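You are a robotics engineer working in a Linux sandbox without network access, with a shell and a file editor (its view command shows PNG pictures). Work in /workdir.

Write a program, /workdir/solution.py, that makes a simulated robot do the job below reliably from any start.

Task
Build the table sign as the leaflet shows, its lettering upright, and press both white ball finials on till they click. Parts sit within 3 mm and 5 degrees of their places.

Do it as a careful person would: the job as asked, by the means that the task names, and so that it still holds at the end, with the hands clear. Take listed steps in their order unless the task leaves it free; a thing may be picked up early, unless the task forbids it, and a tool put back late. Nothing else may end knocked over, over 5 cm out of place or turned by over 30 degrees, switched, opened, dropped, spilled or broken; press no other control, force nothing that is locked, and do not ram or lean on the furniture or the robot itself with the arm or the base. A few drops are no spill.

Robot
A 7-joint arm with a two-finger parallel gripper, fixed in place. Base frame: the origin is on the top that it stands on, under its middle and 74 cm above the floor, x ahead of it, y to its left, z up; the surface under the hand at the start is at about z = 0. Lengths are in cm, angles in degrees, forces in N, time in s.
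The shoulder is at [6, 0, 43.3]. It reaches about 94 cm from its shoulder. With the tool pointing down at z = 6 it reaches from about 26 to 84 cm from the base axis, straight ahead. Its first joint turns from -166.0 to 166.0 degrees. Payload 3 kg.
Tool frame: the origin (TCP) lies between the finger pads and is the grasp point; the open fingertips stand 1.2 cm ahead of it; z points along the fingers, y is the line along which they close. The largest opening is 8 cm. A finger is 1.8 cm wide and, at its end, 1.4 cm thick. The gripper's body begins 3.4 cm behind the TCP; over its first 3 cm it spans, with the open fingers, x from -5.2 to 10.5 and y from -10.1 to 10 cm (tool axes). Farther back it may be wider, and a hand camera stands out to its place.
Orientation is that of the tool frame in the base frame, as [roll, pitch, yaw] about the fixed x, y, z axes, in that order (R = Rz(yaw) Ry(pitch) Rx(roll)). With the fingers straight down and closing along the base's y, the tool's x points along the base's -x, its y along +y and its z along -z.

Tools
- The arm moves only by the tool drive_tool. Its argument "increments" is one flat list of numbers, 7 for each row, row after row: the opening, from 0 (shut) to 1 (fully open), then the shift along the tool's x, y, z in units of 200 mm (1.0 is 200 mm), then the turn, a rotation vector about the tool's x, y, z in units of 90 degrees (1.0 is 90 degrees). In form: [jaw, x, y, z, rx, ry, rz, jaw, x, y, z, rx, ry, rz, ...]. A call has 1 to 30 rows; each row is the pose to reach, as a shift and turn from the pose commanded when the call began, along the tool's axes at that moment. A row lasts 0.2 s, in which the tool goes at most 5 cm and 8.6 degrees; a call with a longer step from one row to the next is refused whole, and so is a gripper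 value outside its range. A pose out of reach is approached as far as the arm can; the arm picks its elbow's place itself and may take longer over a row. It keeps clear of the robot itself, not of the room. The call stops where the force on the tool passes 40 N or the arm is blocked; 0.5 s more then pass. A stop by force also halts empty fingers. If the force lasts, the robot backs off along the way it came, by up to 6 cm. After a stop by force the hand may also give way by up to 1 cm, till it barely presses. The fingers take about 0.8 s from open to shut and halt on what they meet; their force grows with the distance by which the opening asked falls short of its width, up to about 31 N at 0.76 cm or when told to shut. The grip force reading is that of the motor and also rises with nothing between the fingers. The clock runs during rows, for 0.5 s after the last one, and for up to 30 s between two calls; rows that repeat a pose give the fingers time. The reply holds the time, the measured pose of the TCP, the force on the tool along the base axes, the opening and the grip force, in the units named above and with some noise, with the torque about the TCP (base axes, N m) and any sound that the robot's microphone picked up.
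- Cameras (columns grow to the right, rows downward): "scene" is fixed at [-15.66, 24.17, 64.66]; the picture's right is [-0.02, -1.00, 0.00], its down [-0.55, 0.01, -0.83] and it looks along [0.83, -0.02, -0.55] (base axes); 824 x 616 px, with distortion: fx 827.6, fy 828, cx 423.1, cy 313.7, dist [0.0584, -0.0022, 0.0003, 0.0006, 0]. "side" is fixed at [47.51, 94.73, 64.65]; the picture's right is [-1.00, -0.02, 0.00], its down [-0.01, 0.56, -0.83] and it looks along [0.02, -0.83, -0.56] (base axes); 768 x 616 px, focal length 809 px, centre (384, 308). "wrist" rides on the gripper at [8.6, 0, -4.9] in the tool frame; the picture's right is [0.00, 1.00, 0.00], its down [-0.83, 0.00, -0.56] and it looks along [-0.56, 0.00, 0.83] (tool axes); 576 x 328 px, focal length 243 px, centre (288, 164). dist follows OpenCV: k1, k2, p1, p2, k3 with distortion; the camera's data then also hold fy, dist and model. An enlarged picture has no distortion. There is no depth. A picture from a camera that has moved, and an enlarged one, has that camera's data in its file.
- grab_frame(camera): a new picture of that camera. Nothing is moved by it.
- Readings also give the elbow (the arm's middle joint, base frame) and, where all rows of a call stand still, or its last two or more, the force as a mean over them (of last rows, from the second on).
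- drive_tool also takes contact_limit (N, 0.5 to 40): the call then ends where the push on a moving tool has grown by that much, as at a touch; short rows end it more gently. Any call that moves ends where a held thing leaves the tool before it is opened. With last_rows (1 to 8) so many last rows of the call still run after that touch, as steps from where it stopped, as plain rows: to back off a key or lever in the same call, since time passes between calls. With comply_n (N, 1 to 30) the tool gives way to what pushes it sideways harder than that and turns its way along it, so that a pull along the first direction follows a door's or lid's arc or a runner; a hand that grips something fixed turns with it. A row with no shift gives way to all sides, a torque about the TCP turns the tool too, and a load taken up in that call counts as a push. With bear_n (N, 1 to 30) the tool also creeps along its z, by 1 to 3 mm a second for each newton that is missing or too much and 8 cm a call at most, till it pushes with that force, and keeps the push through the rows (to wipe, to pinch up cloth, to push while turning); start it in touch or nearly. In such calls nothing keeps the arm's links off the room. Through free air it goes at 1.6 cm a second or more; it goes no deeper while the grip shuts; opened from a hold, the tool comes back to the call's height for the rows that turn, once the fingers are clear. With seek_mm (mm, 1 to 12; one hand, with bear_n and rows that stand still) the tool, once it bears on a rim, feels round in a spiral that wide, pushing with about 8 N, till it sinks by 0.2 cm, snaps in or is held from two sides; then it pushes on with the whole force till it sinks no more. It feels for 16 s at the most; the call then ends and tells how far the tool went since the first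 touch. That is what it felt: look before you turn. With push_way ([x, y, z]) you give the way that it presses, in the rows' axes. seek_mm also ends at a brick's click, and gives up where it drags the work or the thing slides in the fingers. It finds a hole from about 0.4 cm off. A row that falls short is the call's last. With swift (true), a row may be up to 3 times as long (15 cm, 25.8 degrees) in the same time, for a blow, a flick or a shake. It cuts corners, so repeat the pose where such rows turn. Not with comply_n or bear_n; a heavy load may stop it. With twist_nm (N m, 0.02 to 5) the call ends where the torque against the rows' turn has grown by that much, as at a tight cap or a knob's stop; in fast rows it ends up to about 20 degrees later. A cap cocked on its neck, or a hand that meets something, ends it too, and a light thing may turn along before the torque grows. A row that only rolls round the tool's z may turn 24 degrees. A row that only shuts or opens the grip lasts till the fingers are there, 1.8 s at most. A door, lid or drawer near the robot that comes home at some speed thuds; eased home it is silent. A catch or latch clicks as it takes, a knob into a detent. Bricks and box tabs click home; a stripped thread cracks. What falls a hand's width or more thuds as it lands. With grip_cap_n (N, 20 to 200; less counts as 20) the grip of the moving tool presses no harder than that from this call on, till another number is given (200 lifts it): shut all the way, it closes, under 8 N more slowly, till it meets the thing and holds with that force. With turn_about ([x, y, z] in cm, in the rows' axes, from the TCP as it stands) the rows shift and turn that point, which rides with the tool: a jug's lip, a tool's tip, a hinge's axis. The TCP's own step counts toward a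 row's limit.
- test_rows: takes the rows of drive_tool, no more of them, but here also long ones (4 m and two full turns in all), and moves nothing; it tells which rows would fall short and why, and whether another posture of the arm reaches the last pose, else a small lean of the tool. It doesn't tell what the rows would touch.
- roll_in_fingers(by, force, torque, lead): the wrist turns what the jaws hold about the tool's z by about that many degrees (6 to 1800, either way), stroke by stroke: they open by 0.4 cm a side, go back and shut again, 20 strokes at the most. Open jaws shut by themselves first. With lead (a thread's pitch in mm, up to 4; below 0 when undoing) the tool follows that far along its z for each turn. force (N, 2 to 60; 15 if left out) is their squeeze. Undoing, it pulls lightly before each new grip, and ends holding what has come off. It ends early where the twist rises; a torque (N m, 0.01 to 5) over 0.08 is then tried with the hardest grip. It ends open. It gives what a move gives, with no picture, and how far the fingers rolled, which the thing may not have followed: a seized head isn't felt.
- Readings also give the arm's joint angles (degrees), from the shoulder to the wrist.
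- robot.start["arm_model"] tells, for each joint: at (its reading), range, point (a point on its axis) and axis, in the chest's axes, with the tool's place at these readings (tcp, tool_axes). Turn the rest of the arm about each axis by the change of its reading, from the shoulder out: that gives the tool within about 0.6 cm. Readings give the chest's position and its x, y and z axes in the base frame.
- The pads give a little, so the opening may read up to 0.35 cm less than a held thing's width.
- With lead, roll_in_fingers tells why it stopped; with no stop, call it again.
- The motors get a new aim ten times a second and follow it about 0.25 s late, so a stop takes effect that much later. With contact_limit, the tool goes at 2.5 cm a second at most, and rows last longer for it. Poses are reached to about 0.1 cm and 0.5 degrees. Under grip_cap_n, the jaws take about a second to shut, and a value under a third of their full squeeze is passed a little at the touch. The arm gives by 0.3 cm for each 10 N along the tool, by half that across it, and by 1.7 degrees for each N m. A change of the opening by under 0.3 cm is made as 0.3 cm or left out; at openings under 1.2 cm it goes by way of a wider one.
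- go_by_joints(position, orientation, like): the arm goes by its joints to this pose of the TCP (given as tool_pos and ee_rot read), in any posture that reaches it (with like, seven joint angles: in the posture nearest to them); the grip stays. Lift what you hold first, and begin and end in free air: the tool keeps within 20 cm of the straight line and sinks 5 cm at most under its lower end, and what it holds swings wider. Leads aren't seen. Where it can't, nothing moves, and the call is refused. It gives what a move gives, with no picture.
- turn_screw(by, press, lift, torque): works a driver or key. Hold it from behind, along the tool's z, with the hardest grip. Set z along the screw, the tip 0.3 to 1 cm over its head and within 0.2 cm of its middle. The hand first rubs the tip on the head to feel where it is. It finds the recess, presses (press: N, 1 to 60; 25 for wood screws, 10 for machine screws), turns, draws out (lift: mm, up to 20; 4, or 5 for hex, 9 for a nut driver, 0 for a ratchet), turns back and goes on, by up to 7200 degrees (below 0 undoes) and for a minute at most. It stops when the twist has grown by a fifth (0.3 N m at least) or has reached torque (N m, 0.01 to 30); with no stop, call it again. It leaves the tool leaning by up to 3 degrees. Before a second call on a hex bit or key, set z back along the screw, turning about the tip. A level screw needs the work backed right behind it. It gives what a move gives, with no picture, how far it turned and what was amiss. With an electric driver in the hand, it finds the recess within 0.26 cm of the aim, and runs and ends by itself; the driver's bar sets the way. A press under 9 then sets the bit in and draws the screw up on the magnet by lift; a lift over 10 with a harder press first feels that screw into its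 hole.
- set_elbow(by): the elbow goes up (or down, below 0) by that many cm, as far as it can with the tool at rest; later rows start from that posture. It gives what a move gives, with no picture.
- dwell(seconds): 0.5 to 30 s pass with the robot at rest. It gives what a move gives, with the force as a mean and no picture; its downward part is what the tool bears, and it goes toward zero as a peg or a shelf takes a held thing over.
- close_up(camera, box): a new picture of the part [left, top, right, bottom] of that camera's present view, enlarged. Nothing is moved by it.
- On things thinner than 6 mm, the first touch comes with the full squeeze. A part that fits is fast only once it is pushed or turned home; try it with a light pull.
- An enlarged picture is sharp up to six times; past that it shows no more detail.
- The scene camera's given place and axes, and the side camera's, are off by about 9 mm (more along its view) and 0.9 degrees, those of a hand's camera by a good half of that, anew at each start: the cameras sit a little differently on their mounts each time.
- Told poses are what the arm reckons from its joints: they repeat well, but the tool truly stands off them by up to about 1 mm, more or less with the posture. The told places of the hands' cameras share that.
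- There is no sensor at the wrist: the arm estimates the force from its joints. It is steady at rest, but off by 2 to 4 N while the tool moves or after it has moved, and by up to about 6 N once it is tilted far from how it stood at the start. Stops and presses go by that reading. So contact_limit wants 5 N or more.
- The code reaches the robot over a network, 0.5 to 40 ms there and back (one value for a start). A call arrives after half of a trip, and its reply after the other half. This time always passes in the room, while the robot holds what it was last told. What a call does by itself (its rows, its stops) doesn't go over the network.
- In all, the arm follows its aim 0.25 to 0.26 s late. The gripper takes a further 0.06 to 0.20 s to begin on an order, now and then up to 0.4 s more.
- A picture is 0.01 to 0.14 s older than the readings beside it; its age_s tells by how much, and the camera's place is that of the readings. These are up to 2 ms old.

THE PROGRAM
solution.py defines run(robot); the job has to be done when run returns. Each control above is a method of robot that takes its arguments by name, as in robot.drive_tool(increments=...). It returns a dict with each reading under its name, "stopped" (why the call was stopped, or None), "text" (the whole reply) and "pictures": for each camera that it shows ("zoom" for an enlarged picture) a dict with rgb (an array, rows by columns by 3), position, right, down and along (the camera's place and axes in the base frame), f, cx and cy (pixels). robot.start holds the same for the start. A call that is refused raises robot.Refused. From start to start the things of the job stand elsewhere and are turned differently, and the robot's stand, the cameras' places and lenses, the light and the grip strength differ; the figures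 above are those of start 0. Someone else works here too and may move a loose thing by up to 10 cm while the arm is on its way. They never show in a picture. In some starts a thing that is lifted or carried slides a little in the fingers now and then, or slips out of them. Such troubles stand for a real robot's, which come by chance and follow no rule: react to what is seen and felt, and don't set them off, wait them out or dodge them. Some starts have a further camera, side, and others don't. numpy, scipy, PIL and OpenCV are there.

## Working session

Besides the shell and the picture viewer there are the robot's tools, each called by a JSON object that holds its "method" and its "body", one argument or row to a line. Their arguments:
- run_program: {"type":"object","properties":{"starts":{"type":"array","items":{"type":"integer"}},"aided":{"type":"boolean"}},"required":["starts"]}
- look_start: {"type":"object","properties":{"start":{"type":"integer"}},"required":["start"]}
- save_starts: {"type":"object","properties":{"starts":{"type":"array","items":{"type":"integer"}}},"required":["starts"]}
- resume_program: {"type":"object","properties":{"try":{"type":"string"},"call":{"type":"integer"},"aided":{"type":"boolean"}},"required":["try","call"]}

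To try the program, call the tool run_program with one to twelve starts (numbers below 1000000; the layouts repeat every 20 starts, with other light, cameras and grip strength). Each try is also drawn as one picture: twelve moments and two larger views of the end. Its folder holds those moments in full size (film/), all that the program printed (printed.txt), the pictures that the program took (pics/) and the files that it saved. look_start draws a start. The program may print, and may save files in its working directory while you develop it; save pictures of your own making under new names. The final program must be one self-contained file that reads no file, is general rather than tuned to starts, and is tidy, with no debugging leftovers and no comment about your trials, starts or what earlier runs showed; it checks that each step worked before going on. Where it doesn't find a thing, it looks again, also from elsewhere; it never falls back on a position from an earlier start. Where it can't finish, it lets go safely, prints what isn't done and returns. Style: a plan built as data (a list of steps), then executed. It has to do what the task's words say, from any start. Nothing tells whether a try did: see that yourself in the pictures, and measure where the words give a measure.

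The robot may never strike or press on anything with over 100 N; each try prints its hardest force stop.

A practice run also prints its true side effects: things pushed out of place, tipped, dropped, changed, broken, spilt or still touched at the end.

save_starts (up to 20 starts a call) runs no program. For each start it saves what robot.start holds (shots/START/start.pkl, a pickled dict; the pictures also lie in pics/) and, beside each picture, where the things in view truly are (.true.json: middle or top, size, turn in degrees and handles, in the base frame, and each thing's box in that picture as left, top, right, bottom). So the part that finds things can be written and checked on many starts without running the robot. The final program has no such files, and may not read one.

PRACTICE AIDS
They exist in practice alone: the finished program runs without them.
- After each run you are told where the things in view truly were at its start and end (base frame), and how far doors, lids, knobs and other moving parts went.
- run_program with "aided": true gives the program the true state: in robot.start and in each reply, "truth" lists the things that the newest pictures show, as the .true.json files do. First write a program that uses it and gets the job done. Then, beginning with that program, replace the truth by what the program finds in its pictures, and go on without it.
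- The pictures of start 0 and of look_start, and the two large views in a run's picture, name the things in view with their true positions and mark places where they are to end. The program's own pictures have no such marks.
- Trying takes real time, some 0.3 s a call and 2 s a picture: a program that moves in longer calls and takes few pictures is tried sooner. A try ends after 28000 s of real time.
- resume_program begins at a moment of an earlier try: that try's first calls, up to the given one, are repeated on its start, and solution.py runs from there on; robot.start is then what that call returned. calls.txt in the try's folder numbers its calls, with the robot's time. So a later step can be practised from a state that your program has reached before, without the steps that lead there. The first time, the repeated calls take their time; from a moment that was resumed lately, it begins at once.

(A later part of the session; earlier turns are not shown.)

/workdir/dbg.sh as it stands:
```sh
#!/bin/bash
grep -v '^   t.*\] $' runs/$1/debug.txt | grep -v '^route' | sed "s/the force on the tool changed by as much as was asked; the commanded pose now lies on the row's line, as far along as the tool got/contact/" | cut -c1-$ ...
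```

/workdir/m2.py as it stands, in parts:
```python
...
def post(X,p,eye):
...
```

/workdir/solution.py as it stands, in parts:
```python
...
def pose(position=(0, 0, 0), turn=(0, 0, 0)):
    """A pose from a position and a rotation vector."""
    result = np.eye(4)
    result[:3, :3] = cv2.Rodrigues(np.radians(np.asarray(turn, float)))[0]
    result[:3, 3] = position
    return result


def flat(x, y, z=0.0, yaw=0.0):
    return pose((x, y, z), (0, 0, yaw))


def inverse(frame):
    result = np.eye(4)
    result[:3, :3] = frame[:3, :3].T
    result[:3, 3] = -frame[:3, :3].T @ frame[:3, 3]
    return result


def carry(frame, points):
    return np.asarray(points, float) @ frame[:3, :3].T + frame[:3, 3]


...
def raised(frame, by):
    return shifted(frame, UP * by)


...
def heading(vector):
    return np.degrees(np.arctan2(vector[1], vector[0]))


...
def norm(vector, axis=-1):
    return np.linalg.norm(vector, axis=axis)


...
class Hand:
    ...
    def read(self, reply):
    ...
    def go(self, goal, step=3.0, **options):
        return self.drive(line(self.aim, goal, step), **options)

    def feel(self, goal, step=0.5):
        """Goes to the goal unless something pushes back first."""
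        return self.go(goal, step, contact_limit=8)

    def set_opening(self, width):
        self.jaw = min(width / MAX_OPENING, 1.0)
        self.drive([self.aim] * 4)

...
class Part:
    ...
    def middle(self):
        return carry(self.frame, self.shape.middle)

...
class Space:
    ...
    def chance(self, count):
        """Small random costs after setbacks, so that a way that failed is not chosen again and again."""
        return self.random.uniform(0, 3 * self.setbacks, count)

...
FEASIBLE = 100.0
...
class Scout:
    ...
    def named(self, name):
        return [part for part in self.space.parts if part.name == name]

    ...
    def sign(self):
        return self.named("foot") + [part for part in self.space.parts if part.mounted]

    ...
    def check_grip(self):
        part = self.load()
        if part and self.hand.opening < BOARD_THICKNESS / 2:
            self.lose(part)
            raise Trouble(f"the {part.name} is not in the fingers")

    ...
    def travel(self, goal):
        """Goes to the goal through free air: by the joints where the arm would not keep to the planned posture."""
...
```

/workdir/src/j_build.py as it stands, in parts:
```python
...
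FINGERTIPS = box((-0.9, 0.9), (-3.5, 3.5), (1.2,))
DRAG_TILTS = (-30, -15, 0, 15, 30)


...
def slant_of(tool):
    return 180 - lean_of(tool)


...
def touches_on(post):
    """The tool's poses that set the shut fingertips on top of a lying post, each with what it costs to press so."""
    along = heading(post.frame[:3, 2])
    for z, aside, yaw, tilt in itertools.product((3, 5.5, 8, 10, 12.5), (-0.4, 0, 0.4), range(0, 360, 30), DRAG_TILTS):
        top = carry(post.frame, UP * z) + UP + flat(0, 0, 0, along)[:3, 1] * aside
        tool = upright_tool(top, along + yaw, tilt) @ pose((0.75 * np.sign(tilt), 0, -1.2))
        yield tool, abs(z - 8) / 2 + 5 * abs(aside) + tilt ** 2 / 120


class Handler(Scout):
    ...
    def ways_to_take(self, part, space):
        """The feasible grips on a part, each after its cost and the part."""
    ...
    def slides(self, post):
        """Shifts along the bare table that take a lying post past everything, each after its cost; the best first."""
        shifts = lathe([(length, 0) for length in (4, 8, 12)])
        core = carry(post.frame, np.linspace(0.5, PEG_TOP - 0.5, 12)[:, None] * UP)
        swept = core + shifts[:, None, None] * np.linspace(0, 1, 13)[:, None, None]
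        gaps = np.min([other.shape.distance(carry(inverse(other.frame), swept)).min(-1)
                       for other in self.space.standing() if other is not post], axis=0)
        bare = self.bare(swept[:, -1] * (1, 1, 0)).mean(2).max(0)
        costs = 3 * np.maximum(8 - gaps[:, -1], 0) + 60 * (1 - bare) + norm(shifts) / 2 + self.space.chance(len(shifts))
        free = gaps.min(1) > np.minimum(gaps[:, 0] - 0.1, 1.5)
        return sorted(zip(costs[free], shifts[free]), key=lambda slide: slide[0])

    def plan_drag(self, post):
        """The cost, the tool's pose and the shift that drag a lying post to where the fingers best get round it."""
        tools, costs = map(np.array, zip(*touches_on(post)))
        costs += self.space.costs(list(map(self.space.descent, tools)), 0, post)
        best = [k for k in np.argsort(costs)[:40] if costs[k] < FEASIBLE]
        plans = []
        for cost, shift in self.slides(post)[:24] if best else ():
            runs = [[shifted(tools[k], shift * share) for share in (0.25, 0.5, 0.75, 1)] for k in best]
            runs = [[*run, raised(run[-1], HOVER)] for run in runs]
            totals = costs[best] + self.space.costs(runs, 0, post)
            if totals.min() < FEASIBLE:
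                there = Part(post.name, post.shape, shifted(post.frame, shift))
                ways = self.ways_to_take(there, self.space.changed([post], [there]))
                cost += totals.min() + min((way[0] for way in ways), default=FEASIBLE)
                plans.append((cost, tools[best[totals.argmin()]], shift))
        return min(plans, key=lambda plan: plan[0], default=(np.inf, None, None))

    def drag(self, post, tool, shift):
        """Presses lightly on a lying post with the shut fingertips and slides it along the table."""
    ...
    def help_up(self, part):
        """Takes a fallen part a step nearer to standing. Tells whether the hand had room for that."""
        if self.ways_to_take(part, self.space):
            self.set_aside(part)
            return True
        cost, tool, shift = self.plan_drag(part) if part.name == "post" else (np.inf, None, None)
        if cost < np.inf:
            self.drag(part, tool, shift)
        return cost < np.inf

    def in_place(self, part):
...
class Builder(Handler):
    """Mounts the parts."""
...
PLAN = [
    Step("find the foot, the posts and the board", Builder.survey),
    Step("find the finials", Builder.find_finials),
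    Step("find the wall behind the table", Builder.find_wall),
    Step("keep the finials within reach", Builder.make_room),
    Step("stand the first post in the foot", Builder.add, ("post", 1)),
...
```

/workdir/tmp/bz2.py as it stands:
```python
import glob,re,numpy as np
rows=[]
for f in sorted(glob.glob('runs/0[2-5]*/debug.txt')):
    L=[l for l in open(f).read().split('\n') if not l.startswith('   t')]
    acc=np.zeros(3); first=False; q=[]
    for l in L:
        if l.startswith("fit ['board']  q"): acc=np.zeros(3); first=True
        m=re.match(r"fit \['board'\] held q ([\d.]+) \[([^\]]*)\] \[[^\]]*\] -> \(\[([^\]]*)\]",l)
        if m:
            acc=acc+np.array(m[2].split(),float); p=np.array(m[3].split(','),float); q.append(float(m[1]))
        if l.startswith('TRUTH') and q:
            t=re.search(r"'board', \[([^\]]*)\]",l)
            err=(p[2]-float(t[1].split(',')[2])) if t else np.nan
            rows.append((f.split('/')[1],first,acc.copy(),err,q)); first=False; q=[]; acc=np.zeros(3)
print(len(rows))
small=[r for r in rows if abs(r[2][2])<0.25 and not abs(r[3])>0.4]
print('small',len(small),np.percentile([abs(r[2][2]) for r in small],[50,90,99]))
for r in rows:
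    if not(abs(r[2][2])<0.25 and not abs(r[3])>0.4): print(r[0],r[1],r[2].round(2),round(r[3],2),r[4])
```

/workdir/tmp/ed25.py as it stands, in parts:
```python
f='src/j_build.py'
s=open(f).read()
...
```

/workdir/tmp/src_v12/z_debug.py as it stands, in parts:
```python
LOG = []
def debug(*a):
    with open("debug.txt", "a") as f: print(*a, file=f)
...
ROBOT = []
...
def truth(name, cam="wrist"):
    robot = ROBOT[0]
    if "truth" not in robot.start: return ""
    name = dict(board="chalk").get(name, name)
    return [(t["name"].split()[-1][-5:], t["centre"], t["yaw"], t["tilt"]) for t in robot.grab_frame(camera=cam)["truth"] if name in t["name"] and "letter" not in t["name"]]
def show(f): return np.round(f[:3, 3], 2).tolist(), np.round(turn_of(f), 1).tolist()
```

```bash
cd /workdir && cat tmp/d0.txt tmp/d1.txt; top -bn1 | head -12
```

```text
322
small 293 [0.02   0.08   0.1724]
022_start15 True [-0.02  0.02  0.55] 1.54 [0.76]
029_start228 True [-0.12 -0.06  1.02] nan [0.83]
029_start228 False [-0.35  0.07  0.88] nan [0.95]
036_start505 True [ 0.11  0.06 -0.53] nan [0.81]
036_start505 False [-0.07 -0.06  0.33] nan [0.91]
036_start511 True [ 0.11 -0.01 -0.46] nan [0.89]
038_start530 True [ 0.15  0.04 -0.35] nan [0.79]
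039_start506 True [ 0.31 -0.08  1.88] 1.47 [0.61, 0.77, 0.82]
042_start541 False [ 0.16 -0.02 -0.64] nan [0.93]
042_start550 True [-0.49  0.01  2.18] nan [0.89]
045_start560 True [ 0.15 -0.06  1.34] nan [0.52, 0.69, 0.75]
047_start570 True [-0.42  0.    2.31] nan [0.85]
047_start580 True [ 0.09  0.02 -0.44] nan [0.89]
056_start552 True [ 0.28 -0.06  0.62] 1.04 [0.69, 0.84, 0.82]
056_start552 False [-0.26  0.03 -0.05] 1.02 [0.79]
056_start552 False [-0.13  0.   -0.15] 1.14 [0.83]
056_start552 False [ 0.   -0.01  0.  ] 1.16 [0.87]
056_start552 False [ 0.    0.   -0.04] 1.21 [0.87]
056_start552 False [-0.01  0.    0.02] 1.2 [0.89]
056_start552 False [ 0.    0.   -0.01] 1.16 [0.9]
056_start552 False [ 0.02 -0.01 -0.09] 1.29 [0.85]
056_start611 True [-0.15  0.04  0.8 ] 1.27 [0.8]
056_start611 False [ 0.   -0.01 -0.02] 1.2 [0.87]
056_start611 False [ 0.01  0.   -0.04] 1.34 [0.88]
056_start611 False [0.04 0.   0.  ] 1.33 [0.91]
056_start611 False [-0.04 -0.01  0.  ] 1.33 [0.88]
056_start611 False [-0.03 -0.01  0.11] 1.2 [0.92]
056_start611 False [ 0.03  0.02 -0.14] 1.32 [0.9]
056_start611 False [-0.06 -0.01  0.27] 1.08 [0.88]
0 gap 1.7 r 66 ['21/4/sl0'] 49.5s
0 gap 1.6 r 61 ['27/4/sl15'] 30.0s
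0 gap 1.2 r 91 ['none'] 3.4s
0 gap 1.5 r 78 ['43/12/sl15'] 14.5s
2 gap 1.1 r 49 ['33/8/sl15'] 44.7s
2 gap 2.4 r 48 ['21/4/sl15'] 41.9s
4 gap 3.0 r 94 ['none'] 2.5s
4 gap 1.7 r 92 ['none'] 2.8s
6 gap 2.9 r 55 ['36/8/sl15'] 35.1s
6 gap 1.6 r 66 ['130/4/sl30'] 18.0s
6 gap 2.1 r 58 ['42/8/sl15'] 19.9s
6 gap 2.8 r 63 ['118/8/sl0'] 23.8s
6 gap 1.4 r 37 ['142/4/sl30', '55/8/sl15'] 33.0s
6 gap 1.5 r 54 ['35/4/sl15'] 19.0s
8 gap 1.7 r 48 ['41/4/sl15'] 29.7s
8 gap 1.9 r 54 ['29/4/sl15'] 34.0s
8 gap 1.4 r 59 ['79/8/sl15'] 12.3s
8 gap 1.6 r 55 ['none'] 5.0s
8 gap 2.2 r 24 ['none'] 4.1s
10 gap 2.1 r 74 ['132/4/sl0'] 13.7s
12 gap 2.1 r 66 ['37/4/sl15'] 26.1s
12 gap 1.2 r 85 ['none'] 2.8s
12 gap 1.8 r 67 ['34/4/sl15'] 19.7s
322
small 293 [0.02   0.08   0.1724]
022_start15 True [-0.02  0.02  0.55] 1.54 [0.76]
029_start228 True [-0.12 -0.06  1.02] nan [0.83]
029_start228 False [-0.35  0.07  0.88] nan [0.95]
036_start505 True [ 0.11  0.06 -0.53] nan [0.81]
036_start505 False [-0.07 -0.06  0.33] nan [0.91]
036_start511 True [ 0.11 -0.01 -0.46] nan [0.89]
038_start530 True [ 0.15  0.04 -0.35] nan [0.79]
039_start506 True [ 0.31 -0.08  1.88] 1.47 [0.61, 0.77, 0.82]
042_start541 False [ 0.16 -0.02 -0.64] nan [0.93]
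042_start550 True [-0.49  0.01  2.18] nan [0.89]
045_start560 True [ 0.15 -0.06  1.34] nan [0.52, 0.69, 0.75]
047_start570 True [-0.42  0.    2.31] nan [0.85]
047_start580 True [ 0.09  0.02 -0.44] nan [0.89]
056_start552 True [ 0.28 -0.06  0.62] 1.04 [0.69, 0.84, 0.82]
056_start552 False [-0.26  0.03 -0.05] 1.02 [0.79]
056_start552 False [-0.13  0.   -0.15] 1.14 [0.83]
056_start552 False [ 0.   -0.01  0.  ] 1.16 [0.87]
056_start552 False [ 0.    0.   -0.04] 1.21 [0.87]
056_start552 False [-0.01  0.    0.02] 1.2 [0.89]
056_start552 False [ 0.    0.   -0.01] 1.16 [0.9]
056_start552 False [ 0.02 -0.01 -0.09] 1.29 [0.85]
056_start611 True [-0.15  0.04  0.8 ] 1.27 [0.8]
056_start611 False [ 0.   -0.01 -0.02] 1.2 [0.87]
056_start611 False [ 0.01  0.   -0.04] 1.34 [0.88]
056_start611 False [0.04 0.   0.  ] 1.33 [0.91]
056_start611 False [-0.04 -0.01  0.  ] 1.33 [0.88]
056_start611 False [-0.03 -0.01  0.11] 1.2 [0.92]
056_start611 False [ 0.03  0.02 -0.14] 1.32 [0.9]
056_start611 False [-0.06 -0.01  0.27] 1.08 [0.88]
1 gap 1.7 r 69 ['32/4/sl15'] 48.7s
1 gap 1.4 r 70 ['32/4/sl0'] 18.7s
1 gap 2.6 r 75 ['39/4/sl0'] 36.1s
3 gap 1.2 r 82 ['none'] 9.3s
3 gap 1.9 r 84 ['48/8/sl15'] 20.7s
3 gap 1.6 r 87 ['none'] 3.5s
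3 gap 2.7 r 80 ['none'] 12.4s
3 gap 2.9 r 83 ['139/4/sl30', '127/8/sl30', '116/4/sl30'] 52.5s
3 gap 1.6 r 77 ['none'] 13.5s
3 gap 1.8 r 74 ['122/4/sl15'] 26.2s
3 gap 1.4 r 79 ['135/4/sl0', '133/4/sl15', '133/4/sl0'] 32.2s
5 gap 1.0 r 59 ['37/4/sl0'] 39.3s
5 gap 1.0 r 61 ['26/4/sl15'] 50.8s
5 gap 1.4 r 78 ['37/8/sl0'] 29.9s
5 gap 1.1 r 77 ['28/4/sl15'] 26.1s
7 gap 2.0 r 79 ['137/4/sl15', '130/4/sl0', '130/4/sl0'] 56.3s
7 gap 2.2 r 81 ['32/8/sl0'] 34.7s
7 gap 1.5 r 74 ['none'] 4.5s
top - 08:18:34 up 19:39,  0 users,  load average: 3.06, 2.87, 4.06
Tasks: 85 total, 3 running, 82 sleep, 0 d-sleep, 0 stopped, 0 zombie
%Cpu(s): 91.5 us,  8.5 sy,  0.0 ni,  0.0 id,  0.0 wa,  0.0 hi,  0.0 si,  0.0 st 
MiB Mem :   3984.7 total,   3276.4 free,    605.4 used,    370.7 buff/cache     
MiB Swap:      0.0 total,      0.0 free,      0.0 used.   3379.3 avail Mem 

  PID USER      PR  NI    VIRT    RES    SHR S  %CPU  %MEM     TIME+ COMMAND
19415 agent     20   0  562376 190496  54160 R  93.6   4.7   9:09.22 python3.13
19414 agent     20   0  540916 168512  54400 R  79.6   4.1   9:37.68 python3.13
  442 root      20   0   42784  26412   5612 S   9.4   0.6  33:45.59 python3.13
    1 root      10 -10   69932  15096   9900 S   4.7   0.4  10:23.73 process_a+
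    2 root      20   0       0      0      0 S   0.0   0.0   0:00.03 kthreadd
```

```bash
cd /workdir && kill -- -$(cat /tmp/bash_jobs.1000/bb190551f1f9/pid); mv tmp/bz2.py tmp/boardz.py; cat > tmp/ed26.py <<'EOF'
f='src/j_build.py'
s=open(f).read()
def sub(a,b):
    global s
    assert s.count(a)==1,(a,s.count(a))
    s=s.replace(a,b)
sub('''DRAG_TILTS = (-30, -15, 0, 15, 30)
''','')
sub('''    along = heading(post.frame[:3, 2])
    for z, aside, yaw, tilt in itertools.product((3, 5.5, 8, 10, 12.5), (-0.4, 0, 0.4), range(0, 360, 30), DRAG_TILTS):
''','''    along, tilts = heading(post.frame[:3, 2]), range(-45, 46, 15)
    for z, aside, yaw, tilt in itertools.product((3, 5.5, 8, 10, 12.5), (-0.4, 0, 0.4), range(0, 360, 30), tilts):
''')
sub('''        costs = 3 * np.maximum(8 - gaps[:, -1], 0) + 60 * (1 - bare) + norm(shifts) / 2 + self.space.chance(len(shifts))
''','''        far = np.abs(norm(post.middle() + shifts - self.arm.base) - 50)
        costs = 3 * np.maximum(8 - gaps[:, -1], 0) + 60 * (1 - bare) + 2 * np.maximum(far - 12, 0) + norm(shifts) / 2
        costs += self.space.chance(len(shifts))
''')
sub('''        """The cost, the tool's pose and the shift that drag a lying post to where the fingers best get round it."""
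''','''        """The tool's pose and the shift that drag a lying post toward where the fingers get round it, or None."""
''')
sub('''        for cost, shift in self.slides(post)[:24] if best else ():
''','''        for cost, shift in self.slides(post) if best else ():
''')
sub('''                cost += totals.min() + min((way[0] for way in ways), default=FEASIBLE)
                plans.append((cost, tools[best[totals.argmin()]], shift))
        return min(plans, key=lambda plan: plan[0], default=(np.inf, None, None))
''','''                gripping = min((way[0] for way in ways), default=FEASIBLE)
                plans.append((cost + totals.min() + gripping, tools[best[totals.argmin()]], shift))
                if gripping < 15 or len(plans) > 12:
                    break
        return min(plans, key=lambda plan: plan[0])[1:] if plans else None
''')
sub('''        cost, tool, shift = self.plan_drag(part) if part.name == "post" else (np.inf, None, None)
        if cost < np.inf:
            self.drag(part, tool, shift)
        return cost < np.inf
''','''        plan = part.name == "post" and self.plan_drag(part)
        if plan:
            self.drag(part, *plan)
        return bool(plan)
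''')
open(f,'w').write(s)
EOF
python3 tmp/ed26.py
cat > x10.py <<'EOF'


# deliberate drops beside the foot, to practise the dragging
DROPS = {"post": 2}
FORCE = [0]
_bring = Builder.bring
def bring(self, part):
    if DROPS.get(part.name) and len([p for p in self.named("post") if p.mounted]) == 2 - DROPS["post"]:
        DROPS[part.name] -= 1
        rnd = np.random.default_rng(int(abs(ROBOT[0].start["tool_pos"][0]) * 100) + len(LOG))
        hand = self.hand
        foot = self.named("foot")[0].frame
        side = np.sign(carry(inverse(foot), part.home[:3, 3])[1])
        taken = [carry(inverse(foot), p.middle())[0] for p in self.named("post") if p.mounted]
        end = -np.sign(taken[0]) if taken else rnd.choice([-1, 1])
        best = None
        for yaw in (0, 90, 180, 270):
            place = foot @ flat(end * 5, side * 5.8, 3.5) @ pose(turn=(0, -end * 18, 0)) @ flat(0, 0, 0, yaw)
            tool = place @ inverse(part.frame)
            cost = self.space.costs([[raised(tool, 6), tool]], 4.2, part)[0]
            if best is None or cost < best[0]: best = cost, tool
        debug("DROP PLAN", best[0])
        if best[0] < FEASIBLE:
            self.travel(raised(best[1], 6))
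            hand.feel(raised(best[1], -3))
            hand.set_opening(5)
            hand.go(raised(hand.aim, 6))
            hand.set_opening(0)
            ROBOT[0].dwell(seconds=1.5)
            debug("DROPPED", truth(part.name, "scene"))
            FORCE[0] = 1
            self.check_grip()
    return _bring(self, part)
Builder.bring = bring
_help = Builder.help_up
def help_up(self, part):
    if FORCE[0]:
        FORCE[0] = 0
        plan = self.plan_drag(part)
        debug("FORCED DRAG", len(self.ways_to_take(part, self.space)), plan and (show(plan[0]), round(slant_of(plan[0])), plan[1]))
        if plan:
            self.drag(part, *plan)
            return True
    return _help(self, part)
Builder.help_up = help_up
del PLAN[6:]
EOF
./build.sh && cat x10.py >> solution.py
```

```text
(no output)
```

{"method": "run_program", "body": {
  "starts": [621,613,618,622],
  "aided": true
}}

```text
start 621: the program ran to its end; ended at 1608 s after 876 calls; force stops 0; side effects: none; picture: runs/059_start621/film.png
truly, at the start (base frame, cm): terrazzo sign foot middle [54.4, 24.3, 1.6], turned 127.0 degrees; grooved post middle [62.1, 40.4, 8.0], turned -45.0 degrees; grooved post middle [66.6, 35.9, 8.0], turned -45.0 degrees; treats chalkboard middle [45.6, 6.7, 7.2], turned -135.0 degrees; white ball finial middle [45.1, 19.5, 1.1], turned -17.0 degrees; white ball finial middle [33.4, 29.9, 1.1], turned -69.0 degrees
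truly, at the end (base frame, cm): terrazzo sign foot middle [54.4, 24.3, 1.6], turned 127.0 degrees; grooved post middle [50.4, 29.7, 8.7], turned 128.0 degrees; grooved post middle [58.5, 19.0, 8.7], turned -53.0 degrees; treats chalkboard middle [45.6, 6.7, 7.2], turned -135.0 degrees; white ball finial middle [45.1, 19.5, 1.1], turned -17.0 degrees; white ball finial middle [33.4, 29.9, 1.1], turned -69.0 degrees; leaflet middle [74.9, 8.2, 13.3], turned -139.0 degrees
Setback while trying to stand the first post in the foot: the post is not in the fingers.
Setback while trying to stand the second post in the foot: the post is not in the fingers.
Setback while trying to stand the second post in the foot: the post is not in the fingers.
Setback while trying to stand the second post in the foot: the post does not come up.
Setback while trying to stand the second post in the foot: the post is not in the fingers.
The sign is built.

start 613: the program ran to its end; ended at 957 s after 539 calls; force stops 0; side effects: none; picture: runs/059_start613/film.png
truly, at the start (base frame, cm): terrazzo sign foot middle [20.3, 46.2, 1.6], turned 81.0 degrees; grooved post middle [15.3, 72.5, 8.0], turned 0.0 degrees; grooved post middle [21.7, 72.5, 8.0], turned 0.0 degrees; treats chalkboard middle [27.5, 37.0, 7.2], turned -90.0 degrees; white ball finial middle [21.3, 67.1, 1.1], turned 154.0 degrees; white ball finial middle [6.2, 55.1, 1.1], turned -136.0 degrees; leaflet middle [44.6, 70.3, 13.3], turned -80.0 degrees
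truly, at the end (base frame, cm): terrazzo sign foot middle [20.3, 46.2, 1.6], turned 81.0 degrees; grooved post middle [21.4, 52.8, 8.7], turned 81.0 degrees; grooved post middle [19.3, 39.6, 8.7], turned -98.0 degrees; treats chalkboard middle [27.5, 37.0, 7.2], turned -90.0 degrees; white ball finial middle [21.3, 67.1, 1.1], turned 154.0 degrees; white ball finial middle [6.2, 55.1, 1.1], turned -136.0 degrees; pink letter block middle [20.3, 14.0, 1.5], turned -90.0 degrees; yellow letter block middle [13.5, 14.5, 1.5], turned 0.0 degrees
Setback while trying to stand the first post in the foot: the post is not in the fingers.
Setback while trying to stand the second post in the foot: the post is not in the fingers.
The sign is built.

start 618: the program ran to its end; ended at 1102 s after 632 calls; force stops 2, the hardest at 40 N; side effects: none; picture: runs/059_start618/film.png
truly, at the start (base frame, cm): terrazzo sign foot middle [14.0, 51.0, 1.6], turned 19.0 degrees; grooved post middle [15.3, 67.5, 8.0], turned 0.0 degrees; grooved post middle [21.7, 67.5, 8.0], turned 0.0 degrees; treats chalkboard middle [27.5, 32.0, 7.2], turned -90.0 degrees; white ball finial middle [16.7, 37.9, 1.1], turned -175.0 degrees; white ball finial middle [21.1, 38.6, 1.1], turned 81.0 degrees; pink letter block middle [20.3, 9.0, 1.5], turned -90.0 degrees
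truly, at the end (base frame, cm): terrazzo sign foot middle [14.0, 51.0, 1.6], turned 19.0 degrees; grooved post middle [2.1, 32.2, 1.1], turned -28.0 degrees; grooved post middle [20.3, 53.2, 8.7], turned 19.0 degrees; treats chalkboard middle [27.5, 32.0, 7.2], turned -90.0 degrees; white ball finial middle [16.7, 37.9, 1.1], turned -175.0 degrees; white ball finial middle [21.1, 38.6, 1.1], turned 81.0 degrees
Setback while trying to stand the first post in the foot: the post is not in the fingers.
Setback while trying to stand the second post in the foot: the post is not in the fingers.
Setback while trying to stand the second post in the foot: there is no free way for the arm.
Setback while trying to stand the second post in the foot: there is no free way for the arm.
Setback while trying to stand the second post in the foot: there is no free way for the arm.
Setback while trying to stand the second post in the foot: there is no free way for the arm.
Setback while trying to stand the second post in the foot: there is no free way for the arm.
Setback while trying to stand the second post in the foot: there is no free way for the arm.
Setback while trying to stand the second post in the foot: there is no free way for the arm.
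Setback while trying to stand the second post in the foot: there is no free way for the arm.
Setback while trying to stand the second post in the foot: there is no free way for the arm.
Setback while trying to stand the second post in the foot: there is no free way for the arm.
Setback while trying to stand the second post in the foot: there is no free way for the arm.
Setback while trying to stand the second post in the foot: there is no free way for the arm.
Setback while trying to stand the second post in the foot: there is no free way for the arm.
Setback while trying to stand the second post in the foot: there is no free way for the arm.
Not done: stand the second post in the foot.

start 622: the program ran to its end; ended at 1247 s after 707 calls; force stops 0; side effects: none; picture: runs/059_start622/film.png
truly, at the start (base frame, cm): terrazzo sign foot middle [42.1, -17.1, 1.6], turned -22.0 degrees; grooved post middle [57.5, -20.3, 8.0], turned -90.0 degrees; grooved post middle [57.5, -26.7, 8.0], turned -90.0 degrees; treats chalkboard middle [22.0, -32.5, 7.2], turned -180.0 degrees; white ball finial middle [10.9, -29.5, 1.1], turned 143.0 degrees; white ball finial middle [26.5, -10.5, 1.1], turned 149.0 degrees; leaflet middle [54.9, -50.3, 13.3], turned -170.0 degrees
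truly, at the end (base frame, cm): terrazzo sign foot middle [42.1, -17.1, 1.6], turned -22.0 degrees; grooved post middle [48.2, -19.6, 8.7], turned -22.0 degrees; grooved post middle [35.9, -14.5, 8.7], turned 158.0 degrees; treats chalkboard middle [22.0, -32.5, 7.2], turned -180.0 degrees; white ball finial middle [10.9, -29.5, 1.1], turned 143.0 degrees; white ball finial middle [46.9, -0.5, 1.1], turned 180.0 degrees
Setback while trying to stand the first post in the foot: the post is not in the fingers.
Setback while trying to stand the second post in the foot: the post's groove faces the other way.
Setback while trying to stand the second post in the foot: the post is not in the fingers.
The sign is built.
```

```bash
cd /workdir; for s in 621 613 618 622; do echo "#### $s"; ./dbg.sh 059_start$s 400 | grep -E 'DROP|DRAG|dragged|EXAMINED|TROUBLE|set aside|left the tool|force|free spot|BY JOINTS|REFUSED' | sed "s/TROUBLE \([^[]*\)\[.*/TROUBLE \1/; s/\[([0-9]*, [0-9]*).*)\] \[(/[(/" | uniq | cut -c1-210; done
```

```text
#### 621
DROP PLAN 0.0960913591600009
   t 177.0 p [60.75, 30.39, 31.84] F [0.4, 2.3, 1.6] w 0.0 q [-4, 26, 40, 108, -37, 56, -95] ['heard: thud', 'stopped in row 13: the held thing left the tool; the commanded pose is now the measured one']
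TROUBLE the post is not in the fingers 
BY JOINTS [ -5.  23.  41. 107. -34.  59. -98.] [ 31.  -6.  -0. 148.  -2.  32.  13.]
EXAMINED post q 0.84 [56.19 26.6   4.26] lean 90 [('post', [56.1, 26.7, 4.1], 125.0, 90), ('post', [66.6, 35.9, 8.0], -45.0, 0)]
free spot [38. 42.  0.] 11.807139884025375 1.0
set aside 25 pick slant 10 handle 10.1 put slant 80 lean 90 -> 0
EXAMINED post q 0.90 [38.22 42.34  7.23] lean 0 [(0, 446)] [('post', [38.2, 42.2, 7.3], 60.0, 0), ('post', [66.6, 35.9, 8.0], -45.0, 0)]
DROP PLAN 0.1151165848358444
DROPPED [('post', [50.7, 17.6, 0.9], 36.0, 90), ('post', [58.5, 19.0, 8.7], -53.0, 0)]
TROUBLE the post is not in the fingers 
BY JOINTS [ 15. -20.  37. 158.  11.  37.  62.] [ 50. -16.  -0. 158.  -9.  37.  77.]
EXAMINED post q 0.92 [50.62 17.63  0.75] lean 90 [('post', [50.7, 17.6, 0.9], 36.0, 90), ('post', [58.5, 19.0, 8.7], -53.0, 0)]
FORCED DRAG 0 (([49.48, 18.53, 3.27], [153.1, -78.4, 20.2]), 15, array([-6.        , 10.39230485,  0.        ]))
dragged [-6.  10.4  0. ] [-5.94 10.36 -0.02] [2.7 0.2 6. ] [-0.    0.03 -0.04]
EXAMINED post q 0.92 [45.14 27.42  0.83] lean 90 [(90, 498)] [('post', [45.2, 27.4, 0.9], 36.0, 90), ('post', [58.5, 19.0, 8.7], -53.0, 0)]
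free spot [40. 45.  0.] 14.252719962804782 1.0
free spot [31. 44.  0.] 12.579562879129215 0.90625
free spot [47. 47.  0.] 11.258166042351 1.0
free spot [36. 40.  0.] 8.96283528282474 1.0
set aside 121 pick slant 10 handle 4.1 put slant 10 lean 90 -> 90
   t 729.5 p [43.43, 30.01, 6.61] F [-0.1, 2.1, 0.0] w 0.0 q [47, 36, -8, 134, -25, 12, -61] ['stopped in row 6: the held thing left the tool; the commanded pose is now the measured one']
TROUBLE the post is not in the fingers 
BY JOINTS [ 50. -10. -41. 148.  -1.  40. -89.] [ 10.  -8.   0. 148.   9.  40. -97.]
EXAMINED post q 0.91 [44.65 27.6   0.8 ] lean 90 [(90, 491)] [('post', [44.7, 27.6, 0.9], 42.0, 90), ('post', [58.5, 19.0, 8.7], -53.0, 0)]
free spot [42. 47.  0.] 15.608587347614812 1.0
free spot [35. 44.  0.] 13.116209835480468 0.96875
free spot [41. 40.  0.] 10.428399376136305 0.9791666666666666
free spot [29. 41.  0.] 10.56542686884796 0.9479166666666666
set aside 119 pick slant 20 handle 4.1 put slant 20 lean 90 -> 90
BY JOINTS [  17.   28.   42.  113.  -26.   43. -166.] [  57.   21.    0.  115.    0.   39. -183.]
EXAMINED post q 0.91 [35.23 44.49  0.66] lean 90 [(90, 558)] [('post', [35.1, 44.3, 0.9], 0.0, 90), ('post', [58.5, 19.0, 8.7], -53.0, 0)]
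free spot [40. 45.  0.] 14.751152323576015 1.0
set aside 20 pick slant 0 handle 12.1 put slant 90 lean 90 -> 0
EXAMINED post q 0.12 [39.95 44.55  7.76] lean 1 [(1, -318)] [('post', [45.8, 41.0, 0.9], -120.0, 90), ('post', [58.5, 19.0, 8.7], -53.0, 0)]
EXAMINED post q 0.90 [45.9  40.98  0.79] lean 90 [('post', [45.8, 41.0, 0.9], -120.0, 90), ('post', [58.5, 19.0, 8.7], -53.0, 0)]
free spot [40. 45.  0.] 14.751152323576015 1.0
set aside 11 pick slant 10 handle 10.1 put slant 80 lean 90 -> 0
EXAMINED post q 0.70 [39.98 44.52  7.23] lean 0 [(0, 226)] [('post', [40.0, 44.5, 7.3], 90.0, 0), ('post', [58.5, 19.0, 8.7], -53.0, 0)]
   t 1236.3 p [39.97, 44.56, 16.56] F [-1.2, 3.6, 1.7] w 0.45 q [22, 32, 29, 123, -29, 32, -107] ['stopped in row 6: the held thing left the tool; the commanded pose is now the measured one']
TROUBLE the post does not come up 
BY JOINTS [  12.   37.   45.   84.  -23.   75. -141.] [  46.   29.    0.   85.    3.   72. -155.]
EXAMINED post q 0.91 [39.97 44.36  7.14] lean 0 [(0, 487)] [('post', [40.0, 44.5, 7.3], 89.0, 0), ('post', [58.5, 19.0, 8.7], -53.0, 0)]
   t 1326.6 p [45.26, 38.38, 32.04] F [-1.5, 2.3, -0.8] w 0.0 q [42, 12, 1, 119, 5, 58, -155] ['heard: thud', 'stopped in row 21: the held thing left the tool; the commanded pose is now the measured one']
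TROUBLE the post is not in the fingers 
EXAMINED post q 0.88 [49.84 45.05  0.58] lean 90 [('post', [50.1, 45.0, 1.1], 177.0, 90), ('post', [58.5, 19.0, 8.7], -53.0, 0)]
free spot [37. 47.  0.] 15.764253366262796 0.96875
set aside 14 pick slant 10 handle 12.1 put slant 80 lean 90 -> 0
BY JOINTS [ 31.  -7.  38. 147.  -0.  35.  48.] [ 68.  -6.  -0. 147.  -8.  35.  54.]
EXAMINED post q 0.93 [36.72 46.65  7.18] lean 0 [(0, 475)] [('post', [36.8, 46.6, 7.3], -60.0, 0), ('post', [58.5, 19.0, 8.7], -53.0, 0)]
#### 613
DROP PLAN 4.243760623842181e-10
BY JOINTS [ 32.   7.  49. 128.  -5.  66. -87.] [ 80.  17.  -0. 131.  -0.  51. -91.]
DROPPED [('post', [15.3, 72.5, 8.0], 0.0, 0), ('post', [14.9, 50.7, 0.9], 172.0, 90)]
TROUBLE the post is not in the fingers 
EXAMINED post q 0.89 [15.12 50.86  0.57] lean 90 [('post', [15.3, 72.5, 8.0], 0.0, 0), ('post', [14.9, 50.7, 0.9], 172.0, 90)]
FORCED DRAG 0 (([14.41, 51.66, 3.29], [-11.3, -164.6, -1.5]), 15, array([-2.82842712,  2.82842712,  0.        ]))
dragged [-2.8  2.8  0. ] [-2.77  2.84  0.  ] [ 3.  -3.   5.4] [ 0.13  0.02 -0.04]
BY JOINTS [ 54.   8.  38. 134.   1.  41.  71.] [ 92.   7.   0. 134.   9.  41.  65.]
EXAMINED post q 0.95 [12.24 53.39  0.84] lean 90 [(90, 551)] [('post', [15.3, 72.5, 8.0], 0.0, 0), ('post', [12.3, 53.3, 0.9], 170.0, 90)]
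free spot [ 1. 41.  0.] 14.170897909299455 1.0
set aside 10 pick slant 10 handle 12.1 put slant 80 lean 90 -> 0
BY JOINTS [ 49.  -3.  44. 148.  31.  45.  48.] [ 92.  -2.   0. 149.  28.  43.  50.]
EXAMINED post q 0.91 [ 0.98 40.72  7.26] lean 0 [(0, 460)] [('post', [15.3, 72.5, 8.0], 0.0, 0), ('post', [1.0, 40.7, 7.3], -60.0, 0)]
BY JOINTS [  38.   10.   36.  125.   -9.   47. -181.] [  74.    9.   -0.  125.   -0.   47. -187.]
DROP PLAN 1.4164551506040257e-08
DROPPED [('post', [21.4, 52.8, 8.7], 81.0, 0), ('post', [15.1, 49.9, 1.1], 84.0, 90)]
TROUBLE the post is not in the fingers 
BY JOINTS [121. -14. -66. 148. -11.  38. -75.] [ 57.  -6.   0. 147.  10.  38. -90.]
EXAMINED post q 0.95 [15.05 50.05  1.05] lean 90 [('post', [21.4, 52.8, 8.7], 81.0, 0), ('post', [15.1, 49.9, 1.1], 84.0, 90)]
FORCED DRAG 0 (([15.38, 52.52, 3.48], [164.0, -57.4, 21.6]), 15, array([ -6.        , -10.39230485,   0.        ]))
dragged [ -6.  -10.4   0. ] [-6.00e+00 -1.03e+01 -1.00e-02] [1.8 2.2 5.8] [ 0.02 -0.01  0.16]
EXAMINED post q 0.95 [ 9.13 39.71  1.  ] lean 90 [(90, 608)] [('post', [21.4, 52.8, 8.7], 81.0, 0), ('post', [9.1, 39.6, 1.1], 82.0, 90)]
free spot [-2. 40.  0.] 14.28433167556548 1.0
set aside 10 pick slant 20 handle 12.1 put slant 70 lean 90 -> 0
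EXAMINED post q 0.86 [-1.82 40.4   7.26] lean 0 [(0, 399)] [('post', [21.4, 52.8, 8.7], 81.0, 0), ('post', [-1.8, 40.3, 7.3], -120.0, 0)]
#### 618
DROP PLAN 0.24593594210922687
DROPPED [('post', [8.5, 55.9, 0.9], 107.0, 90), ('post', [21.7, 67.5, 8.0], 0.0, 0)]
TROUBLE the post is not in the fingers 
BY JOINTS [ 79. -23.   1. 142.   0.  70.  -0.] [ 94.  10.   0. 130.   9.  42.  68.]
EXAMINED post q 0.91 [ 8.51 55.84  0.9 ] lean 90 [('post', [8.5, 55.9, 0.9], 107.0, 90), ('post', [21.7, 67.5, 8.0], 0.0, 0)]
FORCED DRAG 0 (([7.72, 56.02, 3.12], [145.0, -106.7, -0.0]), 0, array([-3.46410162,  2.        ,  0.        ]))
   t 324.7 p [7.62, 56.08, 3.01] F [-1.1, -1.8, 6.9] w 0.04 q [83, 48, 4, 116, -11, 16, -11] ['stops so far: 1, the hardest at 40 N', 'stopped in row 2: the force on the tool passed its limit at 40 N (the readi
dragged [-3.5  2.   0. ] [-0.16  0.08  0.  ] [-1.1 -1.8  6.9] [ 0.06 -0.02 -0.11]
EXAMINED post q 0.91 [ 8.49 55.88  0.89] lean 90 [(90, 516)] [('post', [8.5, 55.9, 0.9], 107.0, 90), ('post', [21.7, 67.5, 8.0], 0.0, 0)]
   t 394.1 p [10.02, 57.82, 3.03] F [-1.6, 1.2, 0.2] w 0.0 q [67, 52, 16, 111, -34, 22, 2] ['stops so far: 2, the hardest at 40 N', 'stopped in row 7: the force on the tool passed its limit at 40 N (the reading
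dragged [-7.7  2.1  0. ] [-2.52  0.62  0.02] [-1.6  1.2  0.2] [-0.06  0.05 -0.09]
EXAMINED post q 0.87 [ 7.06 56.43  0.89] lean 90 [(90, 481)] [('post', [7.1, 56.4, 0.9], 107.0, 90), ('post', [21.7, 67.5, 8.0], 0.0, 0)]
dragged [-3.9  1.   0. ] [-3.85  1.08  0.  ] [0.  0.7 3.2] [ 0.06  0.02 -0.08]
BY JOINTS [ 67. -18.  35. 159.  15.  31.   9.] [  80.   38.    0.   82.    4.   65. -142.]
EXAMINED post q 0.92 [ 3.68 57.42  0.91] lean 90 [(90, 569)] [('post', [3.7, 57.4, 0.9], 105.0, 90), ('post', [21.7, 67.5, 8.0], 0.0, 0)]
free spot [46. 30.  0.] 16.519173075564087 1.0
free spot [42. 35.  0.] 12.003044326128622 1.0
free spot [-6. 36.  0.] 12.371035584811548 0.9791666666666666
set aside 30 pick slant 10 handle 8.1 put slant 80 lean 90 -> 0
BY JOINTS [ 80. -23.   0. 142.   0.  70.  -0.] [ 95.  23.  -0. 123. -18.  33.  94.]
BY JOINTS [  45.   -5.   47.  143.   12.   45. -137.] [  92.   -3.    0.  144.    7.   44. -134.]
EXAMINED post q 0.87 [-5.9  36.24  7.27] lean 0 [(0, 386)] [('post', [-5.9, 36.3, 7.3], 150.0, 0), ('post', [21.7, 67.5, 8.0], 0.0, 0)]
DROP PLAN 0.4704711548898036
   t 736.7 p [-5.96, 36.28, 28.19] F [-1.3, -0.2, -2.9] w 0.0 q [100, -6, 4, 148, 17, 54, 31] ['heard: thud', 'stops so far: 2, the hardest at 40 N', 'stopped in row 11: the held thing left the tool; the comman
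TROUBLE the post is not in the fingers 
EXAMINED post q 0.16 [-4.31 35.05  7.24] lean 5 [(5, -261)] [('post', [2.1, 32.2, 1.1], -28.0, 90), ('post', [20.3, 53.2, 8.7], 19.0, 0)]
BY JOINTS [ 66. -23.  37. 169.  62.  35.  68.] [100. -19.   0. 171.  45.  25.  80.]
EXAMINED post q 0.92 [ 2.12 32.2   1.11] lean 90 [('post', [2.1, 32.2, 1.1], -28.0, 90), ('post', [20.3, 53.2, 8.7], 19.0, 0)]
free spot [46. 30.  0.] 16.519173075564087 1.0
free spot [-7. 39.  0.] 13.669769370833908 0.96875
free spot [43. 24.  0.] 13.419262722447064 1.0
free spot [50. 24.  0.] 12.06387202569114 1.0
set aside 125 pick slant 10 handle 4.1 put slant 10 lean 90 -> 90
TROUBLE there is no free way for the arm 
free spot [46. 30.  0.] 16.519173075564087 1.0
free spot [50. 24.  0.] 13.068119445465975 1.0
free spot [43. 24.  0.] 13.419262722447064 1.0
free spot [-7. 39.  0.] 13.669769370833908 0.96875
set aside 128 pick slant 10 handle 4.1 put slant 10 lean 90 -> 90
TROUBLE there is no free way for the arm 
free spot [46. 30.  0.] 16.519173075564087 1.0
free spot [50. 24.  0.] 13.068119445465975 1.0
free spot [-7. 39.  0.] 13.669769370833908 0.96875
free spot [42. 35.  0.] 12.003044326128622 1.0
set aside 127 pick slant 10 handle 4.1 put slant 10 lean 90 -> 90
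TROUBLE there is no free way for the arm 
free spot [46. 30.  0.] 16.519173075564087 1.0
free spot [-7. 39.  0.] 13.669769370833908 0.96875
free spot [47. 22.  0.] 12.3780467618108 1.0
free spot [-6. 46.  0.] 10.326985207337572 0.9583333333333334
set aside 126 pick slant 20 handle 4.1 put slant 20 lean 90 -> 90
TROUBLE there is no free way for the arm 
free spot [46. 25.  0.] 15.20788160757003 1.0
free spot [42. 35.  0.] 12.003044326128622 1.0
free spot [51. 28.  0.] 12.301280143986254 1.0
free spot [-7. 39.  0.] 13.669769370833908 0.96875
set aside 122 pick slant 20 handle 4.1 put slant 20 lean 90 -> 90
TROUBLE there is no free way for the arm 
free spot [50. 24.  0.] 13.068119445465975 1.0
free spot [46. 30.  0.] 16.519173075564087 1.0
free spot [49. 36.  0.] 13.520866202402424 1.0
free spot [-7. 39.  0.] 13.669769370833908 0.96875
set aside 122 pick slant 20 handle 4.1 put slant 20 lean 90 -> 90
TROUBLE there is no free way for the arm 
free spot [48. 27.  0.] 14.83422489254761 1.0
free spot [46. 34.  0.] 15.208832604097772 1.0
free spot [-8. 42.  0.] 13.636929567170736 0.9479166666666666
free spot [51. 38.  0.] 12.045609089171776 1.0
set aside 124 pick slant 20 handle 4.1 put slant 20 lean 90 -> 90
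TROUBLE there is no free way for the arm 
free spot [46. 34.  0.] 15.208832604097772 1.0
free spot [44. 28.  0.] 14.102842167789872 1.0
free spot [-7. 39.  0.] 13.669769370833908 0.96875
free spot [-6. 48.  0.] 10.084968517110362 0.9479166666666666
set aside 123 pick slant 20 handle 4.1 put slant 20 lean 90 -> 90
TROUBLE there is no free way for the arm 
free spot [46. 30.  0.] 16.519173075564087 1.0
free spot [-8. 42.  0.] 13.636929567170736 0.9479166666666666
free spot [49. 36.  0.] 13.62722084663477 1.0
free spot [43. 24.  0.] 13.419262722447064 1.0
set aside 124 pick slant 10 handle 4.1 put slant 10 lean 90 -> 90
TROUBLE there is no free way for the arm 
free spot [46. 25.  0.] 15.20788160757003 1.0
free spot [46. 34.  0.] 15.208832604097772 1.0
free spot [-3. 37.  0.] 11.80426152756232 1.0
free spot [51. 28.  0.] 12.301280143986254 1.0
set aside 124 pick slant 20 handle 4.1 put slant 20 lean 90 -> 90
TROUBLE there is no free way for the arm 
free spot [46. 34.  0.] 15.208832604097772 1.0
free spot [44. 28.  0.] 14.102842167789872 1.0
free spot [50. 24.  0.] 13.068119445465975 1.0
free spot [-11.  41.   0.] 14.138420406343428 0.875
set aside 126 pick slant 20 handle 4.1 put slant 20 lean 90 -> 90
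TROUBLE there is no free way for the arm 
free spot [48. 27.  0.] 14.83422489254761 1.0
free spot [42. 35.  0.] 12.003044326128622 1.0
free spot [-6. 36.  0.] 12.371035584811548 0.9791666666666666
free spot [41. 26.  0.] 11.686511260015655 1.0
set aside 121 pick slant 20 handle 4.1 put slant 20 lean 90 -> 90
TROUBLE there is no free way for the arm 
free spot [46. 30.  0.] 16.519173075564087 1.0
free spot [42. 35.  0.] 12.003044326128622 1.0
free spot [-8. 42.  0.] 13.636929567170736 0.9479166666666666
free spot [49. 36.  0.] 13.62722084663477 1.0
set aside 121 pick slant 20 handle 4.1 put slant 20 lean 90 -> 90
TROUBLE there is no free way for the arm 
free spot [46. 30.  0.] 16.519173075564087 1.0
free spot [-11.  41.   0.] 16.70720378937191 0.875
free spot [50. 24.  0.] 13.068119445465975 1.0
free spot [-4. 40.  0.] 10.811018587791999 1.0
set aside 126 pick slant 10 handle 4.1 put slant 10 lean 90 -> 90
TROUBLE there is no free way for the arm 
#### 622
free spot [47. -0.  0.] 12.530217771785516 1.0
set aside 12 pick slant 20 handle 1.7 put slant 20 lean 0 -> 0
EXAMINED finial q 0.92 [47.02 -0.38  1.19] lean 1 [('inial', [10.9, -29.5, 1.1], 143.0, 0), ('inial', [46.9, -0.5, 1.1], 180.0, 0)]
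DROP PLAN 6.546897506579816
DROPPED [('post', [57.5, -20.3, 8.0], -90.0, 0), ('post', [37.2, -21.2, 1.1], 158.0, 90)]
TROUBLE the post is not in the fingers 
BY JOINTS [-12. -14. -48. 150.  -7.  41. -93.] [ -58.   -9.    0.  149.    9.   41. -105.]
BY JOINTS [-56. -23.  52. 155.  18.  42.  80.] [ -7. -15.  -0. 155.  -9.  40. 100.]
EXAMINED post q 0.47 [ 37.48 -20.72   0.98] lean 88 [(75, -22), (93, -20), (88, 22)] [('post', [57.5, -20.3, 8.0], -90.0, 0), ('post', [37.2, -21.2, 1.1], 158.0, 90)]
BY JOINTS [-34. -31.  36. 165.  17.  43.  85.] [ -2. -26.  -0. 165.  -9.  42. 104.]
EXAMINED post q 0.72 [ 37.12 -21.83   1.17] lean 89 [('post', [57.5, -20.3, 8.0], -90.0, 0), ('post', [37.2, -21.2, 1.1], 158.0, 90)]
FORCED DRAG 0 (([38.26, -22.71, 3.52], [-30.6, -162.4, -4.0]), 15, array([-2.        , -3.46410162,  0.        ]))
dragged [-2.  -3.5  0. ] [-1.87 -3.34 -0.02] [-0.9  1.2  6.2] [-0.01 -0.1   0.11]
BY JOINTS [-36. -31. -42. 163. -20.  43. -78.] [ -73.  -24.    0.  164.    9.   41. -100.]
BY JOINTS [-59. -47.  59. 165.  43.  53.  61.] [ -8. -29.  -0. 167.  -9.  42.  98.]
BY JOINTS [  25.    0.  -64.  143.   -0.   31. -179.] [ -40.    0.   -0.  144.   -0.   30. -180.]
BY JOINTS [-23. -23.  -2. 142.  -1.  70.   0.] [ -40.    0.   -0.  144.   -0.   30. -180.]
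EXAMINED post q 0.89 [ 35.56 -24.55   0.97] lean 90 [(90, 529)] [('post', [57.5, -20.3, 8.0], -90.0, 0), ('post', [35.4, -24.5, 1.1], -21.0, 90)]
free spot [ 40. -33.   0.] 9.823320420877547 0.9583333333333334
set aside 60 pick slant 20 handle 6.1 put slant 70 lean 90 -> 0
BY JOINTS [-22.   6.  -6. 154.  89.   2. -95.] [  -9.   33.  -21.  140.  136.   17. -139.]
BY JOINTS [ 17.  30. -40. 135. -63.  59. -28.] [-18.  39.  -5. 127. -76.  70. -15.]
EXAMINED post q 0.71 [ 39.62 -33.06   7.27] lean 0 [(0, 229)] [('post', [57.5, -20.3, 8.0], -90.0, 0), ('post', [39.5, -33.0, 7.3], 60.0, 0)]
TROUBLE the post's groove faces the other way 
DROP PLAN 1.1199942822494822
DROPPED [('post', [48.2, -19.6, 8.7], -22.0, 0), ('post', [42.7, -23.5, 1.1], 158.0, 90)]
TROUBLE the post is not in the fingers 
BY JOINTS [-22. -12. -40. 149.  -4.  41. -99.] [ -61.   -9.    0.  149.    9.   42. -108.]
BY JOINTS [-46. -42.  48. 168.  34.  46.  50.] [ -6. -31.  -0. 169.  -9.  40.  81.]
EXAMINED post q 0.92 [ 42.72 -23.48   1.01] lean 90 [('post', [48.2, -19.6, 8.7], -22.0, 0), ('post', [42.7, -23.5, 1.1], 158.0, 90)]
FORCED DRAG 0 (([43.16, -23.71, 3.46], [-110.6, -126.6, -14.6]), 15, array([-1.46957616e-15, -8.00000000e+00,  0.00000000e+00]))
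dragged [-0. -8.  0.] [ 0.04 -7.9   0.01] [-2.7  3.7  8.7] [-0.09 -0.02  0.16]
EXAMINED post q 0.93 [ 42.81 -31.28   1.03] lean 90 [(90, 524)] [('post', [48.2, -19.6, 8.7], -22.0, 0), ('post', [42.7, -31.3, 1.1], 158.0, 90)]
free spot [ 40. -33.   0.] 9.823320420877547 0.9583333333333334
free spot [56. -4.  0.] 8.374106427185911 1.0
set aside 26 pick slant 20 handle 10.1 put slant 70 lean 90 -> 0
EXAMINED post q 0.88 [56.02 -4.04  7.24] lean 0 [(0, 429)] [('post', [48.2, -19.6, 8.7], -22.0, 0), ('post', [55.9, -4.1, 7.3], -59.0, 0)]
```

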